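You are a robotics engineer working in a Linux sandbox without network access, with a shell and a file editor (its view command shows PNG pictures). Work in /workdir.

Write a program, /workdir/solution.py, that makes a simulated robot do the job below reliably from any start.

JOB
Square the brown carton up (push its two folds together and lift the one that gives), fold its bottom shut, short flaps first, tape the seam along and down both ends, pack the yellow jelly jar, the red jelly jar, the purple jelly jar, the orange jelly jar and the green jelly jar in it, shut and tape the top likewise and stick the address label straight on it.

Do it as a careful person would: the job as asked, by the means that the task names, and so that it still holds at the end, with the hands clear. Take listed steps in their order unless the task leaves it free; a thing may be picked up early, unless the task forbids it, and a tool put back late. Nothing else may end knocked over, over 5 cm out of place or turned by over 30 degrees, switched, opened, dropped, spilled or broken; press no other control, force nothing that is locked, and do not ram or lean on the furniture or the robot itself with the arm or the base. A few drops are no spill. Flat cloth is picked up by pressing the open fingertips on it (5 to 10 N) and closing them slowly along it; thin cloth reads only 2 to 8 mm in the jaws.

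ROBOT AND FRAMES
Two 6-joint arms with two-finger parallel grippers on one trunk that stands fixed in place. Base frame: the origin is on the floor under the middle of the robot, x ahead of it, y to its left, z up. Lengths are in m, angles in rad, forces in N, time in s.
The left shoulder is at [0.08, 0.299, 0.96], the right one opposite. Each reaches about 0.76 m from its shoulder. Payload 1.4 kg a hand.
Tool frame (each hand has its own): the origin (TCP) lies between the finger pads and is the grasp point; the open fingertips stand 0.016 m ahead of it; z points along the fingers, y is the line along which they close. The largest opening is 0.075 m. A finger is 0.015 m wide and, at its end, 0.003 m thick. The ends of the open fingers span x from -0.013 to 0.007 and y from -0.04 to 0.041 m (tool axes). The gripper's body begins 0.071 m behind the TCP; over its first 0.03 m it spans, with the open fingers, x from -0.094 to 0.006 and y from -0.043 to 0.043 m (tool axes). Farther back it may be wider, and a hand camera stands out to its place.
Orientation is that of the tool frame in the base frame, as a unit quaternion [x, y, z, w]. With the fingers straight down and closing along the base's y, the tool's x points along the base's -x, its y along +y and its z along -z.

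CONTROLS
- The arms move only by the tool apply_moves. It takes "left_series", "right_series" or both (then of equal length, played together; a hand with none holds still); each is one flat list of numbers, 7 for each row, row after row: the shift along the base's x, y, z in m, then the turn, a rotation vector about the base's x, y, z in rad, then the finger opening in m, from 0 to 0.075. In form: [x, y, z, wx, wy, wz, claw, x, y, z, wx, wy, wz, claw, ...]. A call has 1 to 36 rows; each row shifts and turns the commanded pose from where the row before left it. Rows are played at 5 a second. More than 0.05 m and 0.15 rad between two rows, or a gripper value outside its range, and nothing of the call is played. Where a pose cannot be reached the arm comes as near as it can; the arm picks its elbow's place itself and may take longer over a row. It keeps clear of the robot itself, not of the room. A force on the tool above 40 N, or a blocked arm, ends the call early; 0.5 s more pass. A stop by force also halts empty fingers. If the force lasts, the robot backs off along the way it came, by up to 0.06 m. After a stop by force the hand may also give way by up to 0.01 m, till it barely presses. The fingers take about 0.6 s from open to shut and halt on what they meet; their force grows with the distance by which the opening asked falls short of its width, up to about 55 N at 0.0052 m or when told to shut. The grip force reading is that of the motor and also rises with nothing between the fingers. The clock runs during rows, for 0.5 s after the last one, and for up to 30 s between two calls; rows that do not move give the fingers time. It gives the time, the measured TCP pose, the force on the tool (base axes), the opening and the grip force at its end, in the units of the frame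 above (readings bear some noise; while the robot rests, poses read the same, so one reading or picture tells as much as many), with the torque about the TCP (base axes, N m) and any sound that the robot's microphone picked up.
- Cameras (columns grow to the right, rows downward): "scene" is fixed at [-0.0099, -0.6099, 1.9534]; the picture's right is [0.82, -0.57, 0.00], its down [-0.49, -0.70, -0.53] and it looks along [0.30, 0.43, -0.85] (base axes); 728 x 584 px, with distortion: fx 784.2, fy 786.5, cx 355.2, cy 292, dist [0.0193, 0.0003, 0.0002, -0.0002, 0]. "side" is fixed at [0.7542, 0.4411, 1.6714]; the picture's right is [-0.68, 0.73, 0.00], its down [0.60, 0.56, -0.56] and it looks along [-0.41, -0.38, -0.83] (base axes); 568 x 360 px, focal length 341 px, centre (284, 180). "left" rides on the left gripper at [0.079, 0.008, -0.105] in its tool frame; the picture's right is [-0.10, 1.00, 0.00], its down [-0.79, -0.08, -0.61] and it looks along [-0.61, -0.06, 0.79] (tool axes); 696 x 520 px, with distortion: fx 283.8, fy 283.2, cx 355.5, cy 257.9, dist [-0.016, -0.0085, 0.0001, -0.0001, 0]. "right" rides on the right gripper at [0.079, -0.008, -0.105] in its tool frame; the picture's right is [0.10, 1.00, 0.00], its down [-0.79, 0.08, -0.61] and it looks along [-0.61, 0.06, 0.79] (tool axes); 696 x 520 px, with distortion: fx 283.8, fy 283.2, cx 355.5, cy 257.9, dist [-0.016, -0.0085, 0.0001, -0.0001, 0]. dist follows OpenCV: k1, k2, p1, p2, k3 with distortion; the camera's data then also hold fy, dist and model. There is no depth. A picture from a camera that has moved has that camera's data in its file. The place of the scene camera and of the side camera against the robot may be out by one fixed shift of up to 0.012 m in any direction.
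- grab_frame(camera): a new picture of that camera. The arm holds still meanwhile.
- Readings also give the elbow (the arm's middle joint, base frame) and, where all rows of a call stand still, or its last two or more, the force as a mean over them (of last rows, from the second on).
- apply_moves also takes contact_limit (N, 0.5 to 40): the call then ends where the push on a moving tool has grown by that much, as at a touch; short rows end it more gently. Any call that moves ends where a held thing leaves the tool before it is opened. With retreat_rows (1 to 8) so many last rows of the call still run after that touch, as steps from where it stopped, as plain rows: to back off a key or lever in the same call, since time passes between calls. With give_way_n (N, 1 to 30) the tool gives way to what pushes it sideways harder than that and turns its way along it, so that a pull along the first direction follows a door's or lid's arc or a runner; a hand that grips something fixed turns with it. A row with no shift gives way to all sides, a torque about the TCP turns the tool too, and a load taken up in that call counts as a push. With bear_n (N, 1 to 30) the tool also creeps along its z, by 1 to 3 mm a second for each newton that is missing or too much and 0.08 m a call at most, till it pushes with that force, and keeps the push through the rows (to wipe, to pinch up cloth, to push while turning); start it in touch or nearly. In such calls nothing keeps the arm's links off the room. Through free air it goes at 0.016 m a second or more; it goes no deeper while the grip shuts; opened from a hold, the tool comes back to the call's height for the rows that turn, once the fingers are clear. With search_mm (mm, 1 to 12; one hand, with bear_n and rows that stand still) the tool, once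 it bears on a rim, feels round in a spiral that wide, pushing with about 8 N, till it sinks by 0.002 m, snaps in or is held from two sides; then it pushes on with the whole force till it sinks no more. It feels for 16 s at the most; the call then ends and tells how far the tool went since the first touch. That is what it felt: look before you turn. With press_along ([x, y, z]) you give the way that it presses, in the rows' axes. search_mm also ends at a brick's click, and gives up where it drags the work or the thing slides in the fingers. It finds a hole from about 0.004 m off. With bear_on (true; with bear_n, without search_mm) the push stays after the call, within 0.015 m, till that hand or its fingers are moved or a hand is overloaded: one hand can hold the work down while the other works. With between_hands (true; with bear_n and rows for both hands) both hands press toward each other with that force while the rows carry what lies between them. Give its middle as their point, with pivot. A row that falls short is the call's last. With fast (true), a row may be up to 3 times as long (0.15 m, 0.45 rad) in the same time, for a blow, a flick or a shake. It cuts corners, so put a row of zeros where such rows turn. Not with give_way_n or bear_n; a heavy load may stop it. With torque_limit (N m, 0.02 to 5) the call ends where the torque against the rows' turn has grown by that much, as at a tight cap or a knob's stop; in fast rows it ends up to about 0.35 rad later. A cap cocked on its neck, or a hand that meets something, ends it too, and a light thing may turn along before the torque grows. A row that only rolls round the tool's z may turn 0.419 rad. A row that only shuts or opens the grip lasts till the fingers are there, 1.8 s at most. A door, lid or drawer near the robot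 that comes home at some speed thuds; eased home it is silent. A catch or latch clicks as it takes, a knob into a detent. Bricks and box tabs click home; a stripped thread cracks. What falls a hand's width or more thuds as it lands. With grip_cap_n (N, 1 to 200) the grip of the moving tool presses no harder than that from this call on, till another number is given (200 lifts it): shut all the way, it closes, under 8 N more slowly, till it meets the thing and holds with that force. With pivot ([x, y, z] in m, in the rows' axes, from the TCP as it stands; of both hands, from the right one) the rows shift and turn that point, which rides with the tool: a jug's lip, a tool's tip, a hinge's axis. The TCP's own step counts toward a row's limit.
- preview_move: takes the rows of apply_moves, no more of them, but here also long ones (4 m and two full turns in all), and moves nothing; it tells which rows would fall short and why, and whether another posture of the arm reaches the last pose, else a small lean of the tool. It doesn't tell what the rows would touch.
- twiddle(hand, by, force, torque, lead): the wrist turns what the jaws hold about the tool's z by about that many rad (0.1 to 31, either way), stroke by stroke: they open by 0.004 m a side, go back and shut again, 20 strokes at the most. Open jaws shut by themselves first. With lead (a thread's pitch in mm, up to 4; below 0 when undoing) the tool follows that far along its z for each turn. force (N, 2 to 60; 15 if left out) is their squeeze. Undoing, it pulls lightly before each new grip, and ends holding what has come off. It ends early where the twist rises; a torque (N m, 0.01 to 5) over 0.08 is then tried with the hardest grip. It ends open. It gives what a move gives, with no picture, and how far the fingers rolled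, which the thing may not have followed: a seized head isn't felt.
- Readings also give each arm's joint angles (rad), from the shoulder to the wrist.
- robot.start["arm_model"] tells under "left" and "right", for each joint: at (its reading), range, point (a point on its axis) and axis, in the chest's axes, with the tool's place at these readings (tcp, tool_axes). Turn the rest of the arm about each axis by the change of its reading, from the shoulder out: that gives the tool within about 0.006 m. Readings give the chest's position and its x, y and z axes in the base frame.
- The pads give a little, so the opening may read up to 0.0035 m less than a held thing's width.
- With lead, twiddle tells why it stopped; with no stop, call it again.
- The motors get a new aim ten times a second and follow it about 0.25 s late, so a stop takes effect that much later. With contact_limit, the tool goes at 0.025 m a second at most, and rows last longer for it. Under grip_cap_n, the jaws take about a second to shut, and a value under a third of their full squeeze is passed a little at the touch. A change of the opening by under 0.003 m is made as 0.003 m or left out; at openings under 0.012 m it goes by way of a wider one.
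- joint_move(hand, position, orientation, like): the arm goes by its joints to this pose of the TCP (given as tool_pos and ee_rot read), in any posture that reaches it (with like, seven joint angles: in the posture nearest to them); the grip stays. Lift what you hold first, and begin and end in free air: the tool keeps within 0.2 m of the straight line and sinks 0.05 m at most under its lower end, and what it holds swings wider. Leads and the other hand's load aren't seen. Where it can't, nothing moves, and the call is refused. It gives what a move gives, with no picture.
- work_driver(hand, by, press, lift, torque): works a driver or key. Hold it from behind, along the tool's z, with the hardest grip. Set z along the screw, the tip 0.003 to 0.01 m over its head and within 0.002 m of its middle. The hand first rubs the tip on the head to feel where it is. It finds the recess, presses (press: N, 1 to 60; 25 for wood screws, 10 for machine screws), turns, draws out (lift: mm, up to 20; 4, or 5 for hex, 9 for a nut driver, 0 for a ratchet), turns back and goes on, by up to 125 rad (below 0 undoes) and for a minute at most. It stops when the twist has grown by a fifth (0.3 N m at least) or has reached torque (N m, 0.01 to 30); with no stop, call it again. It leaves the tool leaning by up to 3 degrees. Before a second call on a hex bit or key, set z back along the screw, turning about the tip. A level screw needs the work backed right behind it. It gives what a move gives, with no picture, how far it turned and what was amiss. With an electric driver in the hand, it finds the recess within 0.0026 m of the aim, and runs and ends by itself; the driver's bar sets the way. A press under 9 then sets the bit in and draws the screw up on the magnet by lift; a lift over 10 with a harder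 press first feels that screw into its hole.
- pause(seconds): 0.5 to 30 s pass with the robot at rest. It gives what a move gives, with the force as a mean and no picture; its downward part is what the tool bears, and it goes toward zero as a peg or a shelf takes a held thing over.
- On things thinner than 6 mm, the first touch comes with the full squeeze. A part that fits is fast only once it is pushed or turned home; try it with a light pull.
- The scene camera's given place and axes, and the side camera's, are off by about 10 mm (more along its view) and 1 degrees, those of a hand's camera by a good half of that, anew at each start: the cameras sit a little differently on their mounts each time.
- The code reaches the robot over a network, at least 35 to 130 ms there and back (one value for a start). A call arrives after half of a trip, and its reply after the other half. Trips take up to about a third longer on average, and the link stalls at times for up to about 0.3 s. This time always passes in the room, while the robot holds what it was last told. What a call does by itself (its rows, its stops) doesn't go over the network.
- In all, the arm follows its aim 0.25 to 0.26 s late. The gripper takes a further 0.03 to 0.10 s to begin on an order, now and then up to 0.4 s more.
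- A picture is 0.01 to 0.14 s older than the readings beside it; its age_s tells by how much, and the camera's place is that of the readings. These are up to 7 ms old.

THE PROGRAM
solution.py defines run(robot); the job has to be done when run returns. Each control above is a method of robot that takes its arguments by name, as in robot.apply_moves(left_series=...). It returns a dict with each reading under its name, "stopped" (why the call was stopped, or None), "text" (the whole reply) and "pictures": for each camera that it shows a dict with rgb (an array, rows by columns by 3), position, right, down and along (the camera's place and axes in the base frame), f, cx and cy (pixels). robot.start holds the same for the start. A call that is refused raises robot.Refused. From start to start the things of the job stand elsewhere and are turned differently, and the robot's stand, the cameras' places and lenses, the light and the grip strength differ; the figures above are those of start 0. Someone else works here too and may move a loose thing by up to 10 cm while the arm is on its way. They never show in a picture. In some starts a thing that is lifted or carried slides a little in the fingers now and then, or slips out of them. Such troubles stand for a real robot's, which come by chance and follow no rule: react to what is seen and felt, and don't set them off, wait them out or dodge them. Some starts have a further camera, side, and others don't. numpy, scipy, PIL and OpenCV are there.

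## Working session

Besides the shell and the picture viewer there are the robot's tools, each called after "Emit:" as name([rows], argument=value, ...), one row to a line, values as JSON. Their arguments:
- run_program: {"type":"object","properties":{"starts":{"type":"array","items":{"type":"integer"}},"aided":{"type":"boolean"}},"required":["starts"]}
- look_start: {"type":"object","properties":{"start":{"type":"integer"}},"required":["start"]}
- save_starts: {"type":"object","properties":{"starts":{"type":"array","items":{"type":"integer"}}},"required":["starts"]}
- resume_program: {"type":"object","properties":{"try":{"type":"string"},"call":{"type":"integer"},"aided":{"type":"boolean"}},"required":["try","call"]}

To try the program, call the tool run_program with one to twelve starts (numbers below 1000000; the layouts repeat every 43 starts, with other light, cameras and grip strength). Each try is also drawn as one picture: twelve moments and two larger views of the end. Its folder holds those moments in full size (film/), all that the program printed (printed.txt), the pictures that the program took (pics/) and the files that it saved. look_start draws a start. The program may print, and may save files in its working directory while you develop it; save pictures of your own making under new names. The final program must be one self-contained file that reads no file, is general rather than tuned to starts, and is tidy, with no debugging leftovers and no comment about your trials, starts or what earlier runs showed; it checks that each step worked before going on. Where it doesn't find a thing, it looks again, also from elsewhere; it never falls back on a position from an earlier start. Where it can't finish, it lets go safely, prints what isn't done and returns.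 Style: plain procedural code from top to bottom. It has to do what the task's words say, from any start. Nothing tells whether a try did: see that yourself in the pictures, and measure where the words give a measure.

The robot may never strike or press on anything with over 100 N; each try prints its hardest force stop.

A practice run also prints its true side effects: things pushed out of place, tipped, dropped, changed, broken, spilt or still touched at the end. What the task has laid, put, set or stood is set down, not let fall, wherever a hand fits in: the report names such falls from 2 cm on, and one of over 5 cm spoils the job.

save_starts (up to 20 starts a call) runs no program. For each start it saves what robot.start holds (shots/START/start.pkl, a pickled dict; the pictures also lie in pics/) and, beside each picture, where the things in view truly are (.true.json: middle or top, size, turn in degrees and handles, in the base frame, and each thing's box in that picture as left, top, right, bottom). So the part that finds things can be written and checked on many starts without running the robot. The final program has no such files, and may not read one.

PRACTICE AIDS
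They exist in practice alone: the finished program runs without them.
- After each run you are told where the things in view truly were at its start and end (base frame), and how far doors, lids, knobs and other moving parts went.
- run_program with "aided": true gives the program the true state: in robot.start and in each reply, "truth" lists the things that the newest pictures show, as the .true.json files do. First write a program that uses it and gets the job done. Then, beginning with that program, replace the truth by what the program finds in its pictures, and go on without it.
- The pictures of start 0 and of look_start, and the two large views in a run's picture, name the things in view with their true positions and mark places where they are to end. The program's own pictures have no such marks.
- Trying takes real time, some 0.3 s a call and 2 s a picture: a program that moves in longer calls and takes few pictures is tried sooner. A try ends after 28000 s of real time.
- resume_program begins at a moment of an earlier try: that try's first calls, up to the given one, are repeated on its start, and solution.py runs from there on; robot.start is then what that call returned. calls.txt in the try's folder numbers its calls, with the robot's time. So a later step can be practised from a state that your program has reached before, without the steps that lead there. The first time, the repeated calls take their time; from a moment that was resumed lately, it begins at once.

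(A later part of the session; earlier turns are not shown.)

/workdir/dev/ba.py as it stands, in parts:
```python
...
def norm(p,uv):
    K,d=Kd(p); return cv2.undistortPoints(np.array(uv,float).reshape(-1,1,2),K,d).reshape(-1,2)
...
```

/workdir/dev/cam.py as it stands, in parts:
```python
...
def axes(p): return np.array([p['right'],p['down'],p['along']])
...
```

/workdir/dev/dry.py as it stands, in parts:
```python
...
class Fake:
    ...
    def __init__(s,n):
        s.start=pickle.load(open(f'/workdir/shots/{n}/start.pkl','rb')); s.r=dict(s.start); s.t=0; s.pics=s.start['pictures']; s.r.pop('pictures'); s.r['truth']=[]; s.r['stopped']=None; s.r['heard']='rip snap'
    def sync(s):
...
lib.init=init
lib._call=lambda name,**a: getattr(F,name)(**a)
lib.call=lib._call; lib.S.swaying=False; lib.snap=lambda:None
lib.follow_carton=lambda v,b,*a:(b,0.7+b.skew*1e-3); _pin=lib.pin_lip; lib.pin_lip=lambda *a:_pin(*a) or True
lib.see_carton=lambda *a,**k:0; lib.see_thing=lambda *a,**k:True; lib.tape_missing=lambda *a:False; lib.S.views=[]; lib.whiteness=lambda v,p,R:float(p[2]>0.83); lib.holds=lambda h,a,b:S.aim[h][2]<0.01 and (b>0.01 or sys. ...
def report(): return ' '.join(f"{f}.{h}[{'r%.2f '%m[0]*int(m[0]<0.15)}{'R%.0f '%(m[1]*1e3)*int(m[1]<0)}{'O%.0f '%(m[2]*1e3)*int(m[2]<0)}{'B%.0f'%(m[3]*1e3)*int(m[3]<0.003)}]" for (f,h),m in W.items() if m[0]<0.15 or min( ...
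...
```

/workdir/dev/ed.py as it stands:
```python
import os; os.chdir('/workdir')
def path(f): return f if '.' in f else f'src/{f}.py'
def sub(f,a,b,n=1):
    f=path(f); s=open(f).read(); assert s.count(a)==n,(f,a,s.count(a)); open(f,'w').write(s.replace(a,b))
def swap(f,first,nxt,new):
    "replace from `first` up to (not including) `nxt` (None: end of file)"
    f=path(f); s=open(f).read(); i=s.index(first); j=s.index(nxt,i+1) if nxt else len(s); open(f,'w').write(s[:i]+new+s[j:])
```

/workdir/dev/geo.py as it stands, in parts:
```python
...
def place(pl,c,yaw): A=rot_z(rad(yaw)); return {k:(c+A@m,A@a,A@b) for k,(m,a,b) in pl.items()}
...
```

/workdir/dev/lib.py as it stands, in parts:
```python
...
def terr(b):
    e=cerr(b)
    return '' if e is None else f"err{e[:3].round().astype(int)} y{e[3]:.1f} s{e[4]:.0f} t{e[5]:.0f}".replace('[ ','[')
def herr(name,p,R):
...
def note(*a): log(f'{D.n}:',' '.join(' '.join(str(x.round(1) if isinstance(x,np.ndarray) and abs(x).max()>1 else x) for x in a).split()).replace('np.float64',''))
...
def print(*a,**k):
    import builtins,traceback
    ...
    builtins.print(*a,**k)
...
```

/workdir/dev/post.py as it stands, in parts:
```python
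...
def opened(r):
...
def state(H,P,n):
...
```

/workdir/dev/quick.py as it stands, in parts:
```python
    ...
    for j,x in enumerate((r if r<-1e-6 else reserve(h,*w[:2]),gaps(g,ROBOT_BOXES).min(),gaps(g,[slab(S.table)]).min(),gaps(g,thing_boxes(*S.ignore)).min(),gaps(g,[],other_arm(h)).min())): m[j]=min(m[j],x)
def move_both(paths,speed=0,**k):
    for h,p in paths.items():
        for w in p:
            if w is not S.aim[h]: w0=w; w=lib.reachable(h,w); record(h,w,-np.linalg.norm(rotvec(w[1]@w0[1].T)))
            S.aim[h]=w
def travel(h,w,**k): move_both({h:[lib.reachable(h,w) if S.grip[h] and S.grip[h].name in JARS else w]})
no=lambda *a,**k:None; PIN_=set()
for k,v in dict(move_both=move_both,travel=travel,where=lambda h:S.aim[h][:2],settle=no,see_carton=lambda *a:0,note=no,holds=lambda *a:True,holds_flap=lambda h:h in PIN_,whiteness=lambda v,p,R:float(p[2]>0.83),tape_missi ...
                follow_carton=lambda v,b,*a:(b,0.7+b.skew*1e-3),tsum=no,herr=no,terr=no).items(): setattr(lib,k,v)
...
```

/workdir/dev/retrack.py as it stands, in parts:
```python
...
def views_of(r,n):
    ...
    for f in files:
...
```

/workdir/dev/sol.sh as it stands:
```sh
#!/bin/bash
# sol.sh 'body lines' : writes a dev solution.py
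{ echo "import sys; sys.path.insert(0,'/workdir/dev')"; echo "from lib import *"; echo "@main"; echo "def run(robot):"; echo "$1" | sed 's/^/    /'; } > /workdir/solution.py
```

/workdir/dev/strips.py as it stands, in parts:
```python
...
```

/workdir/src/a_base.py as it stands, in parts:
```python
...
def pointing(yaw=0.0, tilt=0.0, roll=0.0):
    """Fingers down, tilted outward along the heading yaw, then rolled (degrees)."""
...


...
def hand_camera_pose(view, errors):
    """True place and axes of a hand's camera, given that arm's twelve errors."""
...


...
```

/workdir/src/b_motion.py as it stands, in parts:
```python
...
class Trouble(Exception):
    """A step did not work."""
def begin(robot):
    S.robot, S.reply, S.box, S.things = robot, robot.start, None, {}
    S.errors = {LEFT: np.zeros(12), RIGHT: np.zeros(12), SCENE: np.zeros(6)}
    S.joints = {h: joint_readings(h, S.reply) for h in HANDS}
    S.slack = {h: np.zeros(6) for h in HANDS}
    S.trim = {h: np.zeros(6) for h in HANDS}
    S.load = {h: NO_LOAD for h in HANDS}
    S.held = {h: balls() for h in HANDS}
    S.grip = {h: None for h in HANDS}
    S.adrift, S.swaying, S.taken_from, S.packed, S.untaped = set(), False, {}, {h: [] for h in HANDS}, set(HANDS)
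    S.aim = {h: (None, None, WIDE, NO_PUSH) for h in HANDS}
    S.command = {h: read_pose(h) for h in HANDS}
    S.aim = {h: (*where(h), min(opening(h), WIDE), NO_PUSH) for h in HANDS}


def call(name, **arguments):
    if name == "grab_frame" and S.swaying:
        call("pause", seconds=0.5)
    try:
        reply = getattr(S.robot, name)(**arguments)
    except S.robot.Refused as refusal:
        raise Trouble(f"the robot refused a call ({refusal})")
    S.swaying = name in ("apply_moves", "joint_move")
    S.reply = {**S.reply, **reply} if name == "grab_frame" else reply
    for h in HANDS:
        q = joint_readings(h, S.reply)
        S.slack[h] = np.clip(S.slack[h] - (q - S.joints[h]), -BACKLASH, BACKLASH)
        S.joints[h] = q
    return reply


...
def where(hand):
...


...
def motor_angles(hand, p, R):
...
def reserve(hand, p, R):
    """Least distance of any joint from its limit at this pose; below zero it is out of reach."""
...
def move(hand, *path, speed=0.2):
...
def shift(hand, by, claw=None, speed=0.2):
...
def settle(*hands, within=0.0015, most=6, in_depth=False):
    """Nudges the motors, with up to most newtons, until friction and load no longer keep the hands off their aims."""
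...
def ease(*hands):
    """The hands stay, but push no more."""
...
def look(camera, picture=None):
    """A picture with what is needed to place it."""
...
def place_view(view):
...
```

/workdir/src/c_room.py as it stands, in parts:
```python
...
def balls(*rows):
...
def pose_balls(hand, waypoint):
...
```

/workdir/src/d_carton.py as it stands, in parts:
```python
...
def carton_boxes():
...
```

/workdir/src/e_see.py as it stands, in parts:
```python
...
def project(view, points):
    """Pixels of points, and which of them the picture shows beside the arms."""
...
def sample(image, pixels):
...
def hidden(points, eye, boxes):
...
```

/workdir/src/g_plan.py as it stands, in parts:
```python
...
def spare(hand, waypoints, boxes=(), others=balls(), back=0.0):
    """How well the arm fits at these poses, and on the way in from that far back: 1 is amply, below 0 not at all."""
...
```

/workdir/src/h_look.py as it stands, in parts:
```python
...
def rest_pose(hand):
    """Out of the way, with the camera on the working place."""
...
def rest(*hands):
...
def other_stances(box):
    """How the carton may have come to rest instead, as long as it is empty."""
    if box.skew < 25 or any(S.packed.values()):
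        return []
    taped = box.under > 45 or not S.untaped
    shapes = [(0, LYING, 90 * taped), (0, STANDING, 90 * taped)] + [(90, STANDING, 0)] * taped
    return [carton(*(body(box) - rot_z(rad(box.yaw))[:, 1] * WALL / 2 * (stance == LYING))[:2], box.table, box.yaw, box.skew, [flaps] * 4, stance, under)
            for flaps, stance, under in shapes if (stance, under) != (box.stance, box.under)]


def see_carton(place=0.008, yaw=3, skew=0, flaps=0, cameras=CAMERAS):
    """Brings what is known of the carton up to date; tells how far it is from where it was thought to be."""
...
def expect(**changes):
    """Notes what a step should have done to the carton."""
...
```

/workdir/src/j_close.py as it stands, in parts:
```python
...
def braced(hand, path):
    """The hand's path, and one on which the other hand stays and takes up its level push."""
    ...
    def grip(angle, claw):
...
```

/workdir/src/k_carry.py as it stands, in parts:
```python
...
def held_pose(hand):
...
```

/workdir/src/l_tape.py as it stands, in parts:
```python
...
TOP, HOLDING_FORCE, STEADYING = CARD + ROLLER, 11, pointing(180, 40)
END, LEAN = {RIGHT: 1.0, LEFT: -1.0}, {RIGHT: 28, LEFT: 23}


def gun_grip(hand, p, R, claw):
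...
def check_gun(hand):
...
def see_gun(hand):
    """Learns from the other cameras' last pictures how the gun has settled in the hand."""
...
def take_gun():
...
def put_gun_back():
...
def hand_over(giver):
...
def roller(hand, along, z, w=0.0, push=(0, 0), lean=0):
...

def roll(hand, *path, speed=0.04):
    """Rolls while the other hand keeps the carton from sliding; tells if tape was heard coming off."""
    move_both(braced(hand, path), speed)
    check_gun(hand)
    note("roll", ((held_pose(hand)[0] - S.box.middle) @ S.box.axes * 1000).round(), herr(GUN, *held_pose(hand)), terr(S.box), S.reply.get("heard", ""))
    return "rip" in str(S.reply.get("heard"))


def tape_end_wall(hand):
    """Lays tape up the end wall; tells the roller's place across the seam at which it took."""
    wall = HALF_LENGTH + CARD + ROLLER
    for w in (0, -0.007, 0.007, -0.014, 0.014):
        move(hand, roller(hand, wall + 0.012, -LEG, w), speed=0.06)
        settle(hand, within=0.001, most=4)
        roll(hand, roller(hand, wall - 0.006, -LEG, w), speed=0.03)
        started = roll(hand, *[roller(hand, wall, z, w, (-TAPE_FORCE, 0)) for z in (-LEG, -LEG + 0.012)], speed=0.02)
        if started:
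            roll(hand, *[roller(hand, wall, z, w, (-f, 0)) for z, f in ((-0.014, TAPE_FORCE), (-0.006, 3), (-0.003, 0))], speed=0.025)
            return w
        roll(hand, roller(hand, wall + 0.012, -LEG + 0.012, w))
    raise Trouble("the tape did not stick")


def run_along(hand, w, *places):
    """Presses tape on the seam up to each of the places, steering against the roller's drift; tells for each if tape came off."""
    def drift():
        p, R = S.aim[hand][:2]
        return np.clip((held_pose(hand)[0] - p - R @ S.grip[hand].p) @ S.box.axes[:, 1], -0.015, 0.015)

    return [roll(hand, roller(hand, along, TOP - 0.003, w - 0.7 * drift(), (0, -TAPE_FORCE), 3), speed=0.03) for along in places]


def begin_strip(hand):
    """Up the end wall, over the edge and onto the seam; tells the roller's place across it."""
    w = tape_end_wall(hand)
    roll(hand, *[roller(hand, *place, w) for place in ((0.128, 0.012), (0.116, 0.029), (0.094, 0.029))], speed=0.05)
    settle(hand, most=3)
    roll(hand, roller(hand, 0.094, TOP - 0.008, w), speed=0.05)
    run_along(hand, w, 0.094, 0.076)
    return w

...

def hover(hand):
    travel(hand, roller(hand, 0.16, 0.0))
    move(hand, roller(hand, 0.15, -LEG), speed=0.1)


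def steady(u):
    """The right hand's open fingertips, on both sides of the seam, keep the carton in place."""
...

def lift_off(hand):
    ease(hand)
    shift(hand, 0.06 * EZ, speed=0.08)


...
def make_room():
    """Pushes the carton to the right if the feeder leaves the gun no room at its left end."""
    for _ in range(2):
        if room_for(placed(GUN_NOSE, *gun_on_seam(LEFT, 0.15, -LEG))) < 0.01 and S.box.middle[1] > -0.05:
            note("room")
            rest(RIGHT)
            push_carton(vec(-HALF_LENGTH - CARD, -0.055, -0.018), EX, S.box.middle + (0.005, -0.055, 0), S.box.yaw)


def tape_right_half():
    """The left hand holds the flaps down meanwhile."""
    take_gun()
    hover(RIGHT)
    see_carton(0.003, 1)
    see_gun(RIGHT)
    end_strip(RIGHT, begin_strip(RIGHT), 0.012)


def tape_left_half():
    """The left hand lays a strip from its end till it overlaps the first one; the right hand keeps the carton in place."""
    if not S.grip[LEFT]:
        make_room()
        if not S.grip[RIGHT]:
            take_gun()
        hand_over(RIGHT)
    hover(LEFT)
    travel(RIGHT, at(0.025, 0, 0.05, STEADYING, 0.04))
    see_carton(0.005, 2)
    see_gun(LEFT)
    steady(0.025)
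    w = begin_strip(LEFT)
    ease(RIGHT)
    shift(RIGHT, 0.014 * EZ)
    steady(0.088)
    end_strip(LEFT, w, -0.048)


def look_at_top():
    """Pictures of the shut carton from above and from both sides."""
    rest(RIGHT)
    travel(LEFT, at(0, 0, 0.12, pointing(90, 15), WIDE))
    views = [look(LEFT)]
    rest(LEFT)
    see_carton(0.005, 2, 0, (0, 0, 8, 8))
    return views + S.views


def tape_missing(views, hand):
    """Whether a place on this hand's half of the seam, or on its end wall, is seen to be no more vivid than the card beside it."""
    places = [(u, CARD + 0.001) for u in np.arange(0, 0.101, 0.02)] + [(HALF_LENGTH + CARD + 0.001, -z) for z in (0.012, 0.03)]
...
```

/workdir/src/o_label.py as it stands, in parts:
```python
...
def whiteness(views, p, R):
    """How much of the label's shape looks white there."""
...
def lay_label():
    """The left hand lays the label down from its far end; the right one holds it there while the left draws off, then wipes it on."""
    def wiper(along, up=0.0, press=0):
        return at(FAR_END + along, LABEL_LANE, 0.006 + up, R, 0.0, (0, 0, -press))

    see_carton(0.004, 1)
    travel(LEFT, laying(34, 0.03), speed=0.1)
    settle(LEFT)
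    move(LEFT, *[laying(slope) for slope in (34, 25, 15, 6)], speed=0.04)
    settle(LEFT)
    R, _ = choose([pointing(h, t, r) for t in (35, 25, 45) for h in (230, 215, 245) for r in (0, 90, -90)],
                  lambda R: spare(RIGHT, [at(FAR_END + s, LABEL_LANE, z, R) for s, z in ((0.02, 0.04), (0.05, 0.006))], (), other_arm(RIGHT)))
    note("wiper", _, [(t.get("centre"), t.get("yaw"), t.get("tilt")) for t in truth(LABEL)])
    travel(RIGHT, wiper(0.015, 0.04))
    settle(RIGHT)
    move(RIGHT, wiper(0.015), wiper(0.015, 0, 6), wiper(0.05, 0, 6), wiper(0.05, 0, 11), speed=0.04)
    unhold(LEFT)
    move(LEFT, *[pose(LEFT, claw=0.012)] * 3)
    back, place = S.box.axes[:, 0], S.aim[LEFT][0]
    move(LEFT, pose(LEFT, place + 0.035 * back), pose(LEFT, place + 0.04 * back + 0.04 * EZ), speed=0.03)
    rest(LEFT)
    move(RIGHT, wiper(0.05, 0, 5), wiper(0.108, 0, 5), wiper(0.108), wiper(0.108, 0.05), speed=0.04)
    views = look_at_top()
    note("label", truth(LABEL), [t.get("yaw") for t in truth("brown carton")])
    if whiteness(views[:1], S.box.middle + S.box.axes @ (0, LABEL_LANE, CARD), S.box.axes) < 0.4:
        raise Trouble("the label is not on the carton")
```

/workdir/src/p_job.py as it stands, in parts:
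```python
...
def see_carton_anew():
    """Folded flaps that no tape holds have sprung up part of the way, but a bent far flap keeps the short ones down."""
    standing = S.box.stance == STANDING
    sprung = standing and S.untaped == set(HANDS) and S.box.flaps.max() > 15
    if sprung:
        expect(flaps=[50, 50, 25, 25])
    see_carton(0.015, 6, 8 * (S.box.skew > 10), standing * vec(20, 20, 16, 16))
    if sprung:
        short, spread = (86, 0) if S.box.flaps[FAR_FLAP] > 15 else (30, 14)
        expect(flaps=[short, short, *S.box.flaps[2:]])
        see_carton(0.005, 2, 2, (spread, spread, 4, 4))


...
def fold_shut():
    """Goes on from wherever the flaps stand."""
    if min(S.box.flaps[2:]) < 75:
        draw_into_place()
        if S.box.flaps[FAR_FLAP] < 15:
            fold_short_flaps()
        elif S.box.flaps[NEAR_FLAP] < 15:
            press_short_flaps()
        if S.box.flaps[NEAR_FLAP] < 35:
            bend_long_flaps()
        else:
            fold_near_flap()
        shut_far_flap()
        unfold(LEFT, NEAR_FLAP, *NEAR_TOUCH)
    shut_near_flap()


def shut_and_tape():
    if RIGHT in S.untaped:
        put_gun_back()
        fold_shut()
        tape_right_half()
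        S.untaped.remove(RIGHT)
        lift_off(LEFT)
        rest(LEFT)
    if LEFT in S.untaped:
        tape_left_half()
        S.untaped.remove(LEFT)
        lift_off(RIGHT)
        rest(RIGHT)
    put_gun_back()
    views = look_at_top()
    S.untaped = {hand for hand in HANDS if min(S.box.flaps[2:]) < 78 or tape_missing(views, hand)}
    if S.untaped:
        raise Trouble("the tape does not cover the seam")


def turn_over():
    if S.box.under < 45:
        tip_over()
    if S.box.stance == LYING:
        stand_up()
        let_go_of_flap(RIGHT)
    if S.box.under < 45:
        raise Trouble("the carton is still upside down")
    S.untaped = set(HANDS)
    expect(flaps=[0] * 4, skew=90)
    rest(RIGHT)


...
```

```bash
cd /workdir && awk -F: '$1>=955 && $1<=1020' runs/125_start8/log.txt | cut -c1-130; cat > /tmp/tp3.py <<'E'
import sys; sys.path.insert(0,'/workdir/dev')
from retrack import *
r,H,P=opened('125_start8')
for n in (336,1019):
    state(H,P,n); V,_,_,b,_=views_of(r,n); base=S.box
    for hand,cands in ((LEFT,[(-0.15,0,0.1,40,15),(-0.16,0.0,0.1,55,15),(-0.18,0.02,0.1,60,15),(-0.16,0,0.12,40,5),(-0.17,0,0.11,30,10)]),(RIGHT,[(0.15,0,0.1,180,15),(0.14,0.02,0.1,190,15),(0.13,0.02,0.12,200,10),(0.13,0.0,0.12,180,10)])):
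        v=[x for x in V if x['hand']==hand][0]
        for u,w,z,yaw,tilt in cands:
            o=''
            for pl in ((0.42,0.025,-118),(0.4,-0.005,-113),(0.405,-0.06,-113),(0.43,0.04,-124)):
                S.box=base; expect(x=pl[0],y=pl[1],yaw=pl[2],flaps=[90]*4)
                wp=at(u,w,z,pointing(yaw,tilt),WIDE); vv=dict(v,joints=motor_angles(hand,*wp[:2])[0],arms=pose_balls(OTHER[hand],(*rest_pose(OTHER[hand]),WIDE))); vv=place_view(vv)
                places = [(a, CARD + 0.001) for a in np.arange(0, 0.101, 0.02)] + [(HALF_LENGTH + CARD + 0.001, -a) for a in (0.012, 0.03)]
                points = np.array([[(END[hand] * a, c, d) for c in (-0.045, -0.01, 0.01, 0.045)] for a, d in places]) @ S.box.axes.T + S.box.middle
                px,shown=project(vv,points); shown&=~hidden(points.reshape(-1,3),vv['place'],S.box.boxes).reshape(shown.shape)
                o+=f" | {spare(hand,[wp],carton_boxes(),pose_balls(OTHER[hand],(*rest_pose(OTHER[hand]),WIDE))):.1f} {''.join('01'[int(x)] for x in shown.all(1))} {np.linalg.norm(px[-1,1]-px[-2,1]):.0f}"
            print(n,hand,(u,w,z,yaw,tilt),o)
E
python3 /tmp/tp3.py
```

```text
970: see 0.65 (0.428,-0.021) t0 y-114 s91 [88 88 91 89] | err[-1 -1 2] y0.8 s-1 t90 bb90 bt90 ft90 lt90 rt90 rw88
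975: roll [-124. 0. -46.] h[0 -1 1]r[1 -2 9] err[-1 -1 2] y0.8 s-1 t90
976: roll [-121. -3. -38.] h[1 -2 2]r[3 -7 10] err[-1 -1 2] y0.8 s-1 t90 rip
977: roll [-121. -2. -7.] h[2 -1 1]r[3 -6 9] err[-1 -1 2] y0.8 s-1 t90
978: roll [-95. -0. 26.] h[1 1 1]r[3 -6 10] err[-1 -1 2] y0.8 s-1 t90
981: roll [-93. 2. 16.] h[1 1 2]r[2 -4 9] err[-1 -1 2] y0.8 s-1 t90
982: roll [-93. 2. 15.] h[2 0 1]r[3 -2 10] err[-1 -1 2] y0.8 s-1 t90 snap, rip
983: roll [-84. 7. 16.] h[1 0 1]r[1 -5 9] err[-1 -1 2] y0.8 s-1 t90 rip
988: roll [-41. 8. 15.] h[2 0 1]r[2 -5 10] err[-1 -1 2] y0.8 s-1 t90 rip
989: roll [-2. 7. 16.] h[0 1 1]r[1 -6 11] err[-1 -1 2] y0.8 s-1 t90 rip
990: roll [41. 4. 16.] h[1 0 1]r[1 -5 9] err[-1 -1 2] y0.8 s-1 t90 rip, rip
991: roll [51. -3. 30.] h[-1 0 0]r[1 -4 10] err[-1 -1 2] y0.8 s-1 t90
992: roll [ 2. 1. 119.] h[0 1 1]r[1 -4 9] err[-1 -1 2] y0.8 s-1 t90 snap
1008: down [-4.8 0.5 -3.6] [ 0.7 -0.1 0.5] h[1 1 2]r[0 -1 4]
1019: see 0.65 (0.427,-0.020) t0 y-114 s91 [88 88 87 90] | err[-1 -2 2] y1.0 s-1 t90 bt90 ft90 lt90 rt90 rw88
1019: tape left [nan nan nan nan nan nan 1. 3.]
1019: tape right [nan nan nan nan nan nan 22. 20.]
1019: TROUBLE shut and tape: the tape does not cover the seam shut_and_tape:110 < persist:46
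336 left (-0.15, 0, 0.1, 40, 15)  | -12.3 00011100 12 | -10.6 00111100 12 | -11.8 00011100 12 | -12.4 00111100 13
336 left (-0.16, 0.0, 0.1, 55, 15)  | -11.9 00011100 12 | 0.0 00011100 12 | -11.6 00011100 12 | -11.9 00011100 13
336 left (-0.18, 0.02, 0.1, 60, 15)  | -11.7 00001100 13 | -11.7 11111100 12 | -11.4 00000100 13 | -13.1 00000100 14
336 left (-0.16, 0, 0.12, 40, 5)  | -13.1 00001100 10 | -13.2 00011100 10 | -13.2 00001100 11 | -13.7 00011100 11
336 left (-0.17, 0, 0.11, 30, 10)  | -13.0 00001100 11 | -13.0 00011100 11 | -12.6 00000100 11 | -13.1 00011100 12
336 right (0.15, 0, 0.1, 180, 15)  | 1.0 11111100 12 | 1.0 11111100 12 | 1.0 11111100 12 | 1.0 11111100 12
336 right (0.14, 0.02, 0.1, 190, 15)  | 1.0 11111100 12 | 1.0 11111100 12 | 1.0 11111100 12 | 1.0 11111100 12
336 right (0.13, 0.02, 0.12, 200, 10)  | -10.2 01111100 10 | 0.1 01111100 10 | 0.1 01111100 10 | -10.3 01111100 10
336 right (0.13, 0.0, 0.12, 180, 10)  | 0.3 11111100 9 | 0.7 11111100 9 | 0.7 11111100 9 | 0.2 11111100 9
1019 left (-0.15, 0, 0.1, 40, 15)  | 1.0 00111111 12 | 1.0 00111111 12 | 1.0 00111111 12 | 0.3 00111111 12
1019 left (-0.16, 0.0, 0.1, 55, 15)  | 1.0 00011111 12 | 1.0 00011111 12 | 1.0 00011111 12 | 0.8 00011111 12
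1019 left (-0.18, 0.02, 0.1, 60, 15)  | 0.9 11111111 12 | 1.0 11111111 12 | 1.0 11111111 12 | -10.7 11001111 13
1019 left (-0.16, 0, 0.12, 40, 5)  | -12.1 00011111 9 | 0.0 00011111 9 | -11.9 00011111 9 | -12.1 00011111 9
1019 left (-0.17, 0, 0.11, 30, 10)  | -10.1 00011111 10 | 1.0 00011111 10 | 0.1 00011111 10 | -12.0 00011111 11
1019 right (0.15, 0, 0.1, 180, 15)  | 1.0 11111111 12 | 1.0 11111111 12 | 1.0 11111111 12 | 1.0 11111111 12
1019 right (0.14, 0.02, 0.1, 190, 15)  | 1.0 11111111 12 | 1.0 11111111 12 | 1.0 11111111 12 | 1.0 11111111 12
1019 right (0.13, 0.02, 0.12, 200, 10)  | 1.0 01111111 10 | 1.0 01111111 10 | 1.0 01111111 10 | 1.0 01111111 10
1019 right (0.13, 0.0, 0.12, 180, 10)  | 1.0 11111111 9 | 1.0 11111111 9 | 1.0 11111111 9 | 1.0 11111111 9
```

```bash
cd /workdir && python3 dev/strips.py 125 | grep -v "tape " | cut -c1-150
```

```text
0 242 R 0 -1* -1* 0 0 0* 1* 1* 1* 2* | z [1] [0] y -4 -6 box -1 -1 
0 281 L 2 2* 3* 1 4* -0 3* 5* 6* 5* | z [-2] [2] y -5 -1 box 1 0 
0 809 R 1 1 2 -8 -7 -7 7 7 6 -16 -15 -14 15 | z [13] [13] y -4 -5 box 0 0 TROUBLE shut and tape
1 307 R 0 1* 0* 1 1 -0* 1* 2* 1* 1* | z [-2] [-2] y -4 -4 box 3 1 
1 348 L 2 1* 4* 1 3 -2* 1* 2* 2* 2* | z [10] [14] y -4 -2 box -2 -1 
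3 296 R 2 1* 3* 1 4 3* 4* 3* 5* 4* | z [1] [-2] y -5 -3 box 1 1 
3 339 L 1 2* 2* 1 6 4* 6 7* 7* 6* | z [-3] [0] y -4 -2 box 0 0 
5 255 R -0 2* -0 -2 0 -3* -2 -1* -1* 1* | z [2] [-2] y -9 -8 box 3 3 
5 291 L 1 -2* 2* -3 5 3* 9* 11* 10* 11* | z [4] [4] y -5 0 box 2 2 
8 255 R 0 1* 0* 2 4 -0*! 2 3* 4* 4* | z [-2] [-6] y -6 -4 box 1 1 
8 294 L 4 1* 3* 1 11* 9 12 13* 14* 13* | z [3] [4] y -5 -4 box 0 -1 
8 821 R -0 2 1 -8 -6 -8 6 8 6 -15 -13 -13 13 | z [0] [0] y -5 -3 box -1 -1 TROUBLE shut and tape
8 928 R 0 1* -1 -2 -0 -2* 0* 1* 1* 0* | z [1] [-3] y -3 -4 box -1 -1 
8 975 L 0 -3* -2 -0 2 2*! 7* 8* 7* 4* | z [9] [9] y -7 -5 box -1 -1 
8 1062 L 4* -1* 2 3 4 1* 6* 9* 9* 7* | z [-1] [-1] y -5 -4 box -1 -1 
12 348 R 2 3* 0* -0 1 -1* 1 1* 1* 1* | z [-3] [-6] y -4 -1 box -1 -1 
12 388 L 4 2* 4* 3 9* 7 10 10* 11* 11* | z [11] [13] y -8 0 box -3 -3 
12 984 R 2 4* 2 2 -0 -3* -3 -3* -4* -4* | z [17] [14] y -4 -2 box -2 -2 
12 1024 L 2 -1 7 -10 -11 -5 7 4 7 -14 -18 -12 12 | z [27] [30] y -6 -6 box -1 -1 TROUBLE shut and tape
21 302 R -1 0* -1* -2 3 1* 2 3* 2* 1* | z [-2] [-3] y -5 -4 box 0 0 
21 342 L 2 -1* 2 3 6 2* 5* 5* 6* 5* | z [5] [8] y -6 -1 box -2 -2 
29 338 R 2 2* 2* 3 2 -1* 0* 2* 1* 2* | z [4] [1] y -5 -3 box -2 -1 
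29 376 L 6 0* 3 3 6 4* 10* 11* 11* 10* | z [-1] [2] y -7 -2 box -1 -1 
35 357 R 2 3* 2* 1 1 -2* -0 1* 1* 2* | z [-2] [-5] y -2 -1 box 0 0 
35 397 L 3 -2* 3 3 4 2* 6 7* 7* 7* | z [-2] [0] y -7 -2 box -2 -3 
38 365 R 3 3* 0* 2 2 0* 1 2* 2* 3* | z [9] [8] y -5 -2 box 0 0 
38 402 L 3 -2* 1* 1 7 5* 10* 15* 15* 14* | z [12] [9] y -8 -5 box 0 -1 
38 1009 R 0 0* -0 -1 1 -2* -1 -1* 0* -0* | z [-1] [-4] y -3 -3 box 0 0 
38 1052 L 3 0* 0* 1 5 7* 11 14 13 13! | z [-2] [-7] y -7 -4 box 0 0 TROUBLE shut and tape
60 228 R 1 -5* 2* 4 2 4* 5* 6* 5* 5* | z [2] [-2] y -3 -2 box -2 -2 
60 267 L 4 2* 1* 3 6* 1* 5* 8* 9* 9* | z [-4] [-2] y -7 -2 box -3 -3 
```

```bash
cd /workdir && cat > /tmp/tp3.py <<'E'
import sys; sys.path.insert(0,'/workdir/dev')
from retrack import *
import itertools
r,H,P=opened('125_start8'); res={}
rng=np.random.default_rng(1)
C=[(round(rng.uniform(-0.22,-0.08),2),round(rng.uniform(-0.06,0.1),2),round(rng.uniform(0.04,0.12),2),5*rng.integers(0,22),5*rng.integers(2,10),10*rng.integers(-9,10)) for _ in range(5000)]
hand=LEFT; alive=C
for n in (336,1019):
    state(H,P,n); V,_,_,b,_=views_of(r,n); base=S.box; v=[x for x in V if x['hand']==hand][0]; oa=pose_balls(RIGHT,(*rest_pose(RIGHT),WIDE))
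    for pl in ((0.43,0.04,-124),(0.42,0.025,-118),(0.4,-0.005,-113),(0.405,-0.06,-113),(0.43,-0.02,-110)):
        S.box=base; expect(x=pl[0],y=pl[1],yaw=pl[2],flaps=[90]*4,skew=90); nxt=[]
        places = [(a, CARD + 0.001) for a in np.arange(0, 0.101, 0.02)] + [(HALF_LENGTH + CARD + 0.001, -a) for a in (0.012, 0.03)]
        points = np.array([[(END[hand] * a, c, d) for c in (-0.045, -0.01, 0.01, 0.045)] for a, d in places]) @ S.box.axes.T + S.box.middle
        for c in alive:
            wp=at(*c[:3],pointing(*c[3:]),WIDE)
            if reserve(hand,*wp[:2])<0.12 or spare(hand,[wp],carton_boxes(),oa)<1: continue
            vv=dict(v,joints=motor_angles(hand,*wp[:2])[0],arms=balls()); vv['place'],vv['axes']=hand_camera_pose(vv,S.errors[hand])
            px,shown=project(vv,points); shown&=~hidden(points.reshape(-1,3),vv['place'],S.box.boxes).reshape(shown.shape)
            if shown.all(): nxt.append(c); res.setdefault(c,[]).append(round(np.linalg.norm(px[-1,1]-px[-2,1])))
        alive=nxt; print(n,pl,len(alive),flush=True)
for c in sorted(alive,key=lambda c:-min(res[c]))[:12]: print(tuple(float(x) for x in c),min(res[c]))
E
python3 /tmp/tp3.py
```

```text
336 (0.43, 0.04, -124) 254
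336 (0.42, 0.025, -118) 254
336 (0.4, -0.005, -113) 254
336 (0.405, -0.06, -113) 252
336 (0.43, -0.02, -110) 252
1019 (0.43, 0.04, -124) 251
1019 (0.42, 0.025, -118) 251
1019 (0.4, -0.005, -113) 251
1019 (0.405, -0.06, -113) 251
1019 (0.43, -0.02, -110) 251
(-0.15, 0.02, 0.04, 75.0, 40.0, 10.0) 31
(-0.1, -0.02, 0.05, 25.0, 45.0, -20.0) 31
(-0.16, 0.04, 0.04, 55.0, 45.0, -10.0) 31
(-0.09, 0.02, 0.07, 35.0, 45.0, -30.0) 30
(-0.13, 0.07, 0.07, 55.0, 45.0, -30.0) 30
(-0.1, -0.01, 0.06, 50.0, 45.0, -20.0) 30
(-0.12, -0.01, 0.04, 45.0, 45.0, 20.0) 30
(-0.16, 0.01, 0.05, 65.0, 45.0, 10.0) 30
(-0.12, 0.01, 0.06, 50.0, 45.0, -20.0) 29
(-0.18, 0.05, 0.05, 60.0, 40.0, 0.0) 29
(-0.09, -0.02, 0.06, 45.0, 45.0, 30.0) 28
(-0.17, 0.03, 0.07, 65.0, 45.0, -10.0) 28
```

```bash
cd /workdir && sed -i 's/^C=\[(round.*/C=[(-0.14,0.02,0.07,55,35,0),(-0.14,0.02,0.06,60,35,0),(-0.15,0.02,0.06,60,38,0),(-0.16,0.03,0.06,65,35,0),(-0.13,0.01,0.07,50,40,0)]/' /tmp/tp3.py && python3 /tmp/tp3.py | tail -5; sed -e 's/^C=.*/C=[(0.15,0,0.1,180,15),(0.14,0,0.08,180,25),(0.13,0.02,0.07,190,30),(0.12,0,0.07,180,35)]/' -e 's/^hand=LEFT/hand=RIGHT/' -e 's/oa=pose_balls(RIGHT,(\*rest_pose(RIGHT)/oa=pose_balls(LEFT,(*rest_pose(LEFT)/' /tmp/tp3.py > /tmp/tp4.py; python3 /tmp/tp4.py | tail -5
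```

```text
(-0.15, 0.02, 0.06, 60.0, 38.0, 0.0) 26
(-0.13, 0.01, 0.07, 50.0, 40.0, 0.0) 26
(-0.14, 0.02, 0.06, 60.0, 35.0, 0.0) 25
(-0.16, 0.03, 0.06, 65.0, 35.0, 0.0) 25
(-0.14, 0.02, 0.07, 55.0, 35.0, 0.0) 23
1019 (0.43, -0.02, -110) 4
(0.12, 0.0, 0.07, 180.0, 35.0) 22
(0.13, 0.02, 0.07, 190.0, 30.0) 19
(0.14, 0.0, 0.08, 180.0, 25.0) 16
(0.15, 0.0, 0.1, 180.0, 15.0) 12
```

```bash
cd /workdir && python3 - <<'E'
import sys; sys.path.insert(0,'dev')
from ed import *
sub('b_motion','''    S.adrift, S.swaying, S.taken_from, S.packed, S.untaped = set(), False, {}, {h: [] for h in HANDS}, set(HANDS)
''','''    S.adrift, S.swaying, S.heard, S.taken_from = set(), False, "", {}
    S.packed, S.untaped, S.tape_holds = {h: [] for h in HANDS}, set(HANDS), False
''')
sub('b_motion','''    S.swaying = name in ("apply_moves", "joint_move")
''','''    S.swaying = name in ("apply_moves", "joint_move")
    S.heard += str(reply.get("heard", ""))
''')
swap('l_tape','def roll(hand','def hover(hand)','''def roll(hand, *path, speed=0.04):
    """Rolls while the other hand keeps the carton from sliding."""
    move_both(braced(hand, path), speed)
    check_gun(hand)
    note("roll", ((held_pose(hand)[0] - S.box.middle) @ S.box.axes * 1000).round(), herr(GUN, *held_pose(hand)), terr(S.box), S.reply.get("heard", ""))


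def tape_end_wall(hand):
    """Lays tape up the end wall; tells the roller's place across the seam at which tape was heard coming off, or None."""
    wall = HALF_LENGTH + CARD + ROLLER
    for w in (0, -0.007, 0.007):
        move(hand, roller(hand, wall + 0.012, -LEG, w), speed=0.06)
        settle(hand, within=0.001, most=4)
        S.heard = ""
        roll(hand, roller(hand, wall - 0.006, -LEG, w), speed=0.03)
        roll(hand, *[roller(hand, wall, z, w, (-TAPE_FORCE, 0)) for z in (-LEG, -LEG + 0.012)], speed=0.02)
        if "rip" in S.heard:
            roll(hand, *[roller(hand, wall, z, w, (-f, 0)) for z, f in ((-0.014, TAPE_FORCE), (-0.006, 3), (-0.003, 0))], speed=0.025)
            return w
        roll(hand, roller(hand, wall + 0.012, -LEG + 0.012, w))
    return None


def run_along(hand, w, *places):
    """Presses tape on the seam up to each of the places, steering against the roller's drift."""
    for along in places:
        p, R = S.aim[hand][:2]
        drift = np.clip((held_pose(hand)[0] - p - R @ S.grip[hand].p) @ S.box.axes[:, 1], -0.015, 0.015)
        roll(hand, roller(hand, along, TOP - 0.003, w - 0.7 * drift, (0, -TAPE_FORCE), 3), speed=0.03)


def lay_strip(hand, stop, make_way=None):
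    """Up the end wall, over the edge and along the seam to stop, where lifting the gun back cuts the tape; tells if it was laid in one piece."""
    w = tape_end_wall(hand)
    if w is None:
        return False
    roll(hand, *[roller(hand, *place, w) for place in ((0.128, 0.012), (0.116, 0.029), (0.094, 0.029))], speed=0.05)
    settle(hand, most=3)
    roll(hand, roller(hand, 0.094, TOP - 0.008, w), speed=0.05)
    run_along(hand, w / 2, 0.094, 0.076)
    if make_way:
        make_way()
    torn, S.heard = "snap" in S.heard, ""
    run_along(hand, w / 2, *np.linspace(0.076, stop, 4)[1:])
    laid, torn = "rip" in S.heard, torn or "snap" in S.heard
    S.tape_holds |= laid
    roll(hand, roller(hand, stop, TOP - 0.003, w / 2, (0, -2), 12), roller(hand, stop, TOP + 0.015, w / 2, lean=16), speed=0.03)
    roll(hand, roller(hand, stop + 0.02, 0.06, lean=14), roller(hand, stop + 0.05, 0.12, lean=12), speed=0.08)
    return laid and not torn


''')
swap('l_tape','def tape_right_half():',None,'''def tape_right_half():
    """The left hand holds the flaps down meanwhile."""
    take_gun()
    for _ in range(3):
        hover(RIGHT)
        see_carton(0.003, 1)
        see_gun(RIGHT)
        if lay_strip(RIGHT, 0.012):
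            return
    raise Trouble("the tape was not laid in one piece")


def tape_left_half():
    """The left hand lays a strip from its end till it overlaps the first one; the right hand keeps the carton in place."""
    def make_way():
        lift_off(RIGHT, 0.014)
        steady(0.088)

    if not S.grip[LEFT]:
        make_room()
        if not S.grip[RIGHT]:
            take_gun()
        hand_over(RIGHT)
    for _ in range(3):
        hover(LEFT)
        travel(RIGHT, at(0.025, 0, 0.05, STEADYING, 0.04))
        see_carton(0.005, 2)
        see_gun(LEFT)
        steady(0.025)
        whole = lay_strip(LEFT, -0.048, make_way)
        lift_off(RIGHT)
        if whole:
            return
    raise Trouble("the tape was not laid in one piece")


def look_from(hand, u, w, z, R):
    travel(hand, at(u, w, z, R, WIDE))
    view = look(hand)
    rest(hand)
    return view


def tape_missing(hand):
    """Whether a place on this hand's half of the seam, or on its end wall, has neither more colour nor more gloss than the card beside it."""
    places = [(u, CARD + 0.001) for u in np.arange(0, 0.101, 0.02)] + [(HALF_LENGTH + CARD + 0.002, -z) for z in (0.012, 0.03)]
    slant = 1 / np.tan(rad(S.box.skew))
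    points = np.array([[(END[hand] * u + slant * w, w, z) for w in (-0.045, -0.01, 0.01, 0.045)] for u, z in places]) @ S.box.axes.T + S.box.middle
    most = np.full(len(places), np.nan)
    for view in [look_from(hand, *END_VIEW[hand]), *S.views]:
        pixels, shown = project(view, points)
        shown &= ~hidden(points.reshape(-1, 3), view["place"], S.box.boxes).reshape(shown.shape)
        colours = sample(view["smooth"], pixels) + 1
        vivid, bright = (x[:, 1:3].mean(1) - x[:, ::3].mean(1) for x in (1 - colours.min(2) / colours.max(2), np.log(colours.max(2))))
        clear = shown.all(1) & (np.linalg.norm(pixels[:, 0] - pixels[:, 3], axis=1) > 25)
        most = np.fmax(most, np.where(clear, abs(vivid) + bright.clip(0), np.nan))
    note("tape", hand, (most * 100).round())
    return (most < 0.06).any()
''')
sub('l_tape','''def lift_off(hand):
    ease(hand)
    shift(hand, 0.06 * EZ, speed=0.08)''','''def lift_off(hand, by=0.06):
    ease(hand)
    shift(hand, by * EZ, speed=0.08)''')
sub('l_tape','''END, LEAN = {RIGHT: 1.0, LEFT: -1.0}, {RIGHT: 28, LEFT: 23}
''','''END, LEAN = {RIGHT: 1.0, LEFT: -1.0}, {RIGHT: 28, LEFT: 23}
END_VIEW = {RIGHT: (0.13, 0.01, 0.07, pointing(185, 30)), LEFT: (-0.14, 0.02, 0.06, pointing(60, 35))}
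''')
swap('p_job','def shut_and_tape():','def turn_over','''def shut_and_tape():
    if RIGHT in S.untaped:
        put_gun_back()
        fold_shut()
        tape_right_half()
        S.untaped.remove(RIGHT)
        lift_off(LEFT)
        rest(LEFT)
    if LEFT in S.untaped:
        tape_left_half()
        S.untaped.remove(LEFT)
        rest(RIGHT)
    put_gun_back()
    rest(RIGHT)
    expect(flaps=[90] * 4)
    see_carton(0.005, 2, 2)
    S.untaped = {hand for hand in HANDS if tape_missing(hand)}
    if S.untaped:
        raise Trouble("the tape does not cover the seam")


''')
sub('p_job','    if min(S.box.flaps[2:]) < 75:\n','    if not S.tape_holds:\n')
sub('p_job','standing and S.untaped == set(HANDS) and','standing and not S.tape_holds and')
sub('p_job','''    S.untaped = set(HANDS)
    expect''','''    S.untaped, S.tape_holds = set(HANDS), False
    expect''')
sub('o_label','''    views = look_at_top()
''','''    rest(RIGHT)
    view = look_from(LEFT, 0, 0, 0.12, pointing(90, 15))
    see_carton(0.005, 2)
''')
sub('o_label','whiteness(views[:1],','whiteness([view],')
sub('h_look','taped = box.under > 45 or not S.untaped','taped = box.under > 45 or S.tape_holds')
sub('dev/dry.py','lib.tape_missing=lambda *a:False;','lib.tape_missing=lambda h:lib.look_from(h,*END_VIEW[h]) and False; lib.see_gun=lambda h:None;')
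sub('dev/dry.py',"s.r['heard']='rip snap'","s.r['heard']='rip'")
sub('dev/dry.py',"lib._call=lambda name,**a: getattr(F,name)(**a)","def _c(name,**a): S.heard+='rip'; return getattr(F,name)(**a)\nlib._call=_c")
sub('dev/quick.py','tape_missing=lambda *a:False,','tape_missing=lambda h:lib.look_from(h,*END_VIEW[h]) and False,see_gun=no,')
sub('dev/quick.py','''def move_both(paths,speed=0,**k):
''','''def move_both(paths,speed=0,**k):
    S.heard+='rip'
''')
E
grep -n "S.tape_holds\|S.untaped" src/*.py; dev/sol.sh "job(robot)"; (python3 dev/allq.py 9 19 29 21 35 0 13 > /tmp/aq.txt 2>&1 &); time python3 dev/dry.py; cat /tmp/aq.txt
```

```text
src/b_motion.py:23:    S.packed, S.untaped, S.tape_holds = {h: [] for h in HANDS}, set(HANDS), False
src/h_look.py:56:    taped = box.under > 45 or S.tape_holds
src/l_tape.py:146:    S.tape_holds |= laid
src/p_job.py:43:    sprung = standing and not S.tape_holds and S.box.flaps.max() > 15
src/p_job.py:92:    if not S.tape_holds:
src/p_job.py:108:    if RIGHT in S.untaped:
src/p_job.py:112:        S.untaped.remove(RIGHT)
src/p_job.py:115:    if LEFT in S.untaped:
src/p_job.py:117:        S.untaped.remove(LEFT)
src/p_job.py:123:    S.untaped = {hand for hand in HANDS if tape_missing(hand)}
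src/p_job.py:124:    if S.untaped:
src/p_job.py:136:    S.untaped, S.tape_holds = set(HANDS), False
end 0 892
travel.l[r0.04 ] travel.r[r0.04 ] together.r[r0.04 ] stand_up.r[r0.10 ] fold.r[r0.11 ] close.l[O-17 B-15] let_go_of_flap.r[r0.10 ] let_go_of_flap.l[r0.09 ] close.r[r0.12 O-18 B-15] turn_far_flap.r[r0.11 ] roll.r[O-5 ] roll.l[O-5 ] lift_off.l[r0.12 ] hand_over.l[O-17 ] hand_over.r[r0.04 O-17 ] set_down.r[B-14] take_jar.l[r0.13 ] pack_jar.l[r0.04 ] set_down.l[B-14] take_jar.r[r0.04 ] pack_jar.r[r0.04 ] take_label.l[B-3]
9 park yellow left 52 [0.4  0.33 0.73] 1; slide [ 0.   -0.02  0.  ] 1.0; draw; room  approach.l[r-0.04] take_jar.l[r-0.06 B-16] stand_jar.l[T-3] stand_up.r[r-0.11] look_from.l[r-0.28] tip_over.l[B-12] take_label.l[B-8 O-23] lay_label.l[O-18] 3s
19 park red left 0 [0.47 0.41 0.73] 0.95; park yellow left 0 [0.37 0.41 0.73] 0.81; slide [  0.02   0.   -10.  ] 0.9; draw; room; room  approach.l[r-0.11] take_jar.l[r-0.11 B-15] stand_jar.l[T-3] stand_up.r[r-0.08] look_from.l[r-0.43] tip_over.l[B-12] take_label.l[B-8 O-41] lay_label.l[O-22] 4s
29 park red left 0 [0.47 0.33 0.73] 1; park yellow left 0 [0.37 0.31 0.73] 1; slide [  0.   0. -10.] 0.84; draw; place 0.4 -0.0 -113; park green right 24 [ 0.47 -0.63  0.73] 0.79; room  approach.l[r-0.07] take_jar.l[r-0.08 B-15] stand_jar.l[T-3] stand_up.r[r-0.12] hover.l[B-9] look_from.l[r-0.33] tip_over.r[r-0.19] take_jar.r[r-0.06 B-15] stand_jar.r[T-3] take_label.l[B-8 O-35] lay_label.l[O-28] 4s
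21 park red left 0 [0.47 0.31 0.73] 1; park purple left 0 [0.37 0.31 0.73] 1; park yellow right 44 [ 0.42 -0.38  0.73] 1; slide [  0.     0.04 -20.  ] 1.0; place 0.41 0.02 -117; park orange right 28 [ 0.47 -0.6   0.73] 1; room; room  approach.l[r-0.07] take_jar.l[r-0.08 B-15] stand_jar.l[T-3] approach.r[r-0.04] take_jar.r[r-0.06 B-17] stand_jar.r[T-3] stand_up.r[r-0.07] look_from.l[r-0.44] tip_over.r[r-0.12] take_label.l[r-0.05 B-8 O-33] lay_label.l[r-0.04 O-30] 7s
35 park purple left 0 [0.4  0.31 0.73] 1; park red left 0 [0.47 0.39 0.73] 1; park yellow right 56 [ 0.37 -0.62  0.73] 0.16; slide [0.06 0.   0.  ] 0.89; park green right 32 [ 0.47 -0.64  0.73] 1  approach.l[r-0.10] take_jar.l[r-0.10 B-15] stand_jar.l[T-3] approach.r[r-0.10] take_jar.r[r-0.10 B-15] stand_jar.r[T-3] look_from.l[r-0.15] 6s
0 park yellow left 0 [0.4  0.31 0.73] 1  stand_jar.l[T-3] look_from.l[r-0.15] tip_over.l[B-3] tip_over.r[r-0.05] take_jar.r[r-0.04 B-15] 3s
13 park red left 8 [0.4  0.31 0.73] 1; draw; park green right 20 [ 0.47 -0.54  0.73] 1; room  take_jar.l[r-0.06 B-15] stand_jar.l[T-3] stand_up.r[r-0.09] approach.r[r-0.06] hover.l[B-1] look_from.l[r-0.28] tip_over.l[B-10] take_jar.r[r-0.07 B-15] stand_jar.r[T-3] take_label.l[B-8 O-23] lay_label.l[O-18] 3s
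real	1m1.074s
user	0m59.426s
sys	0m1.360s
```

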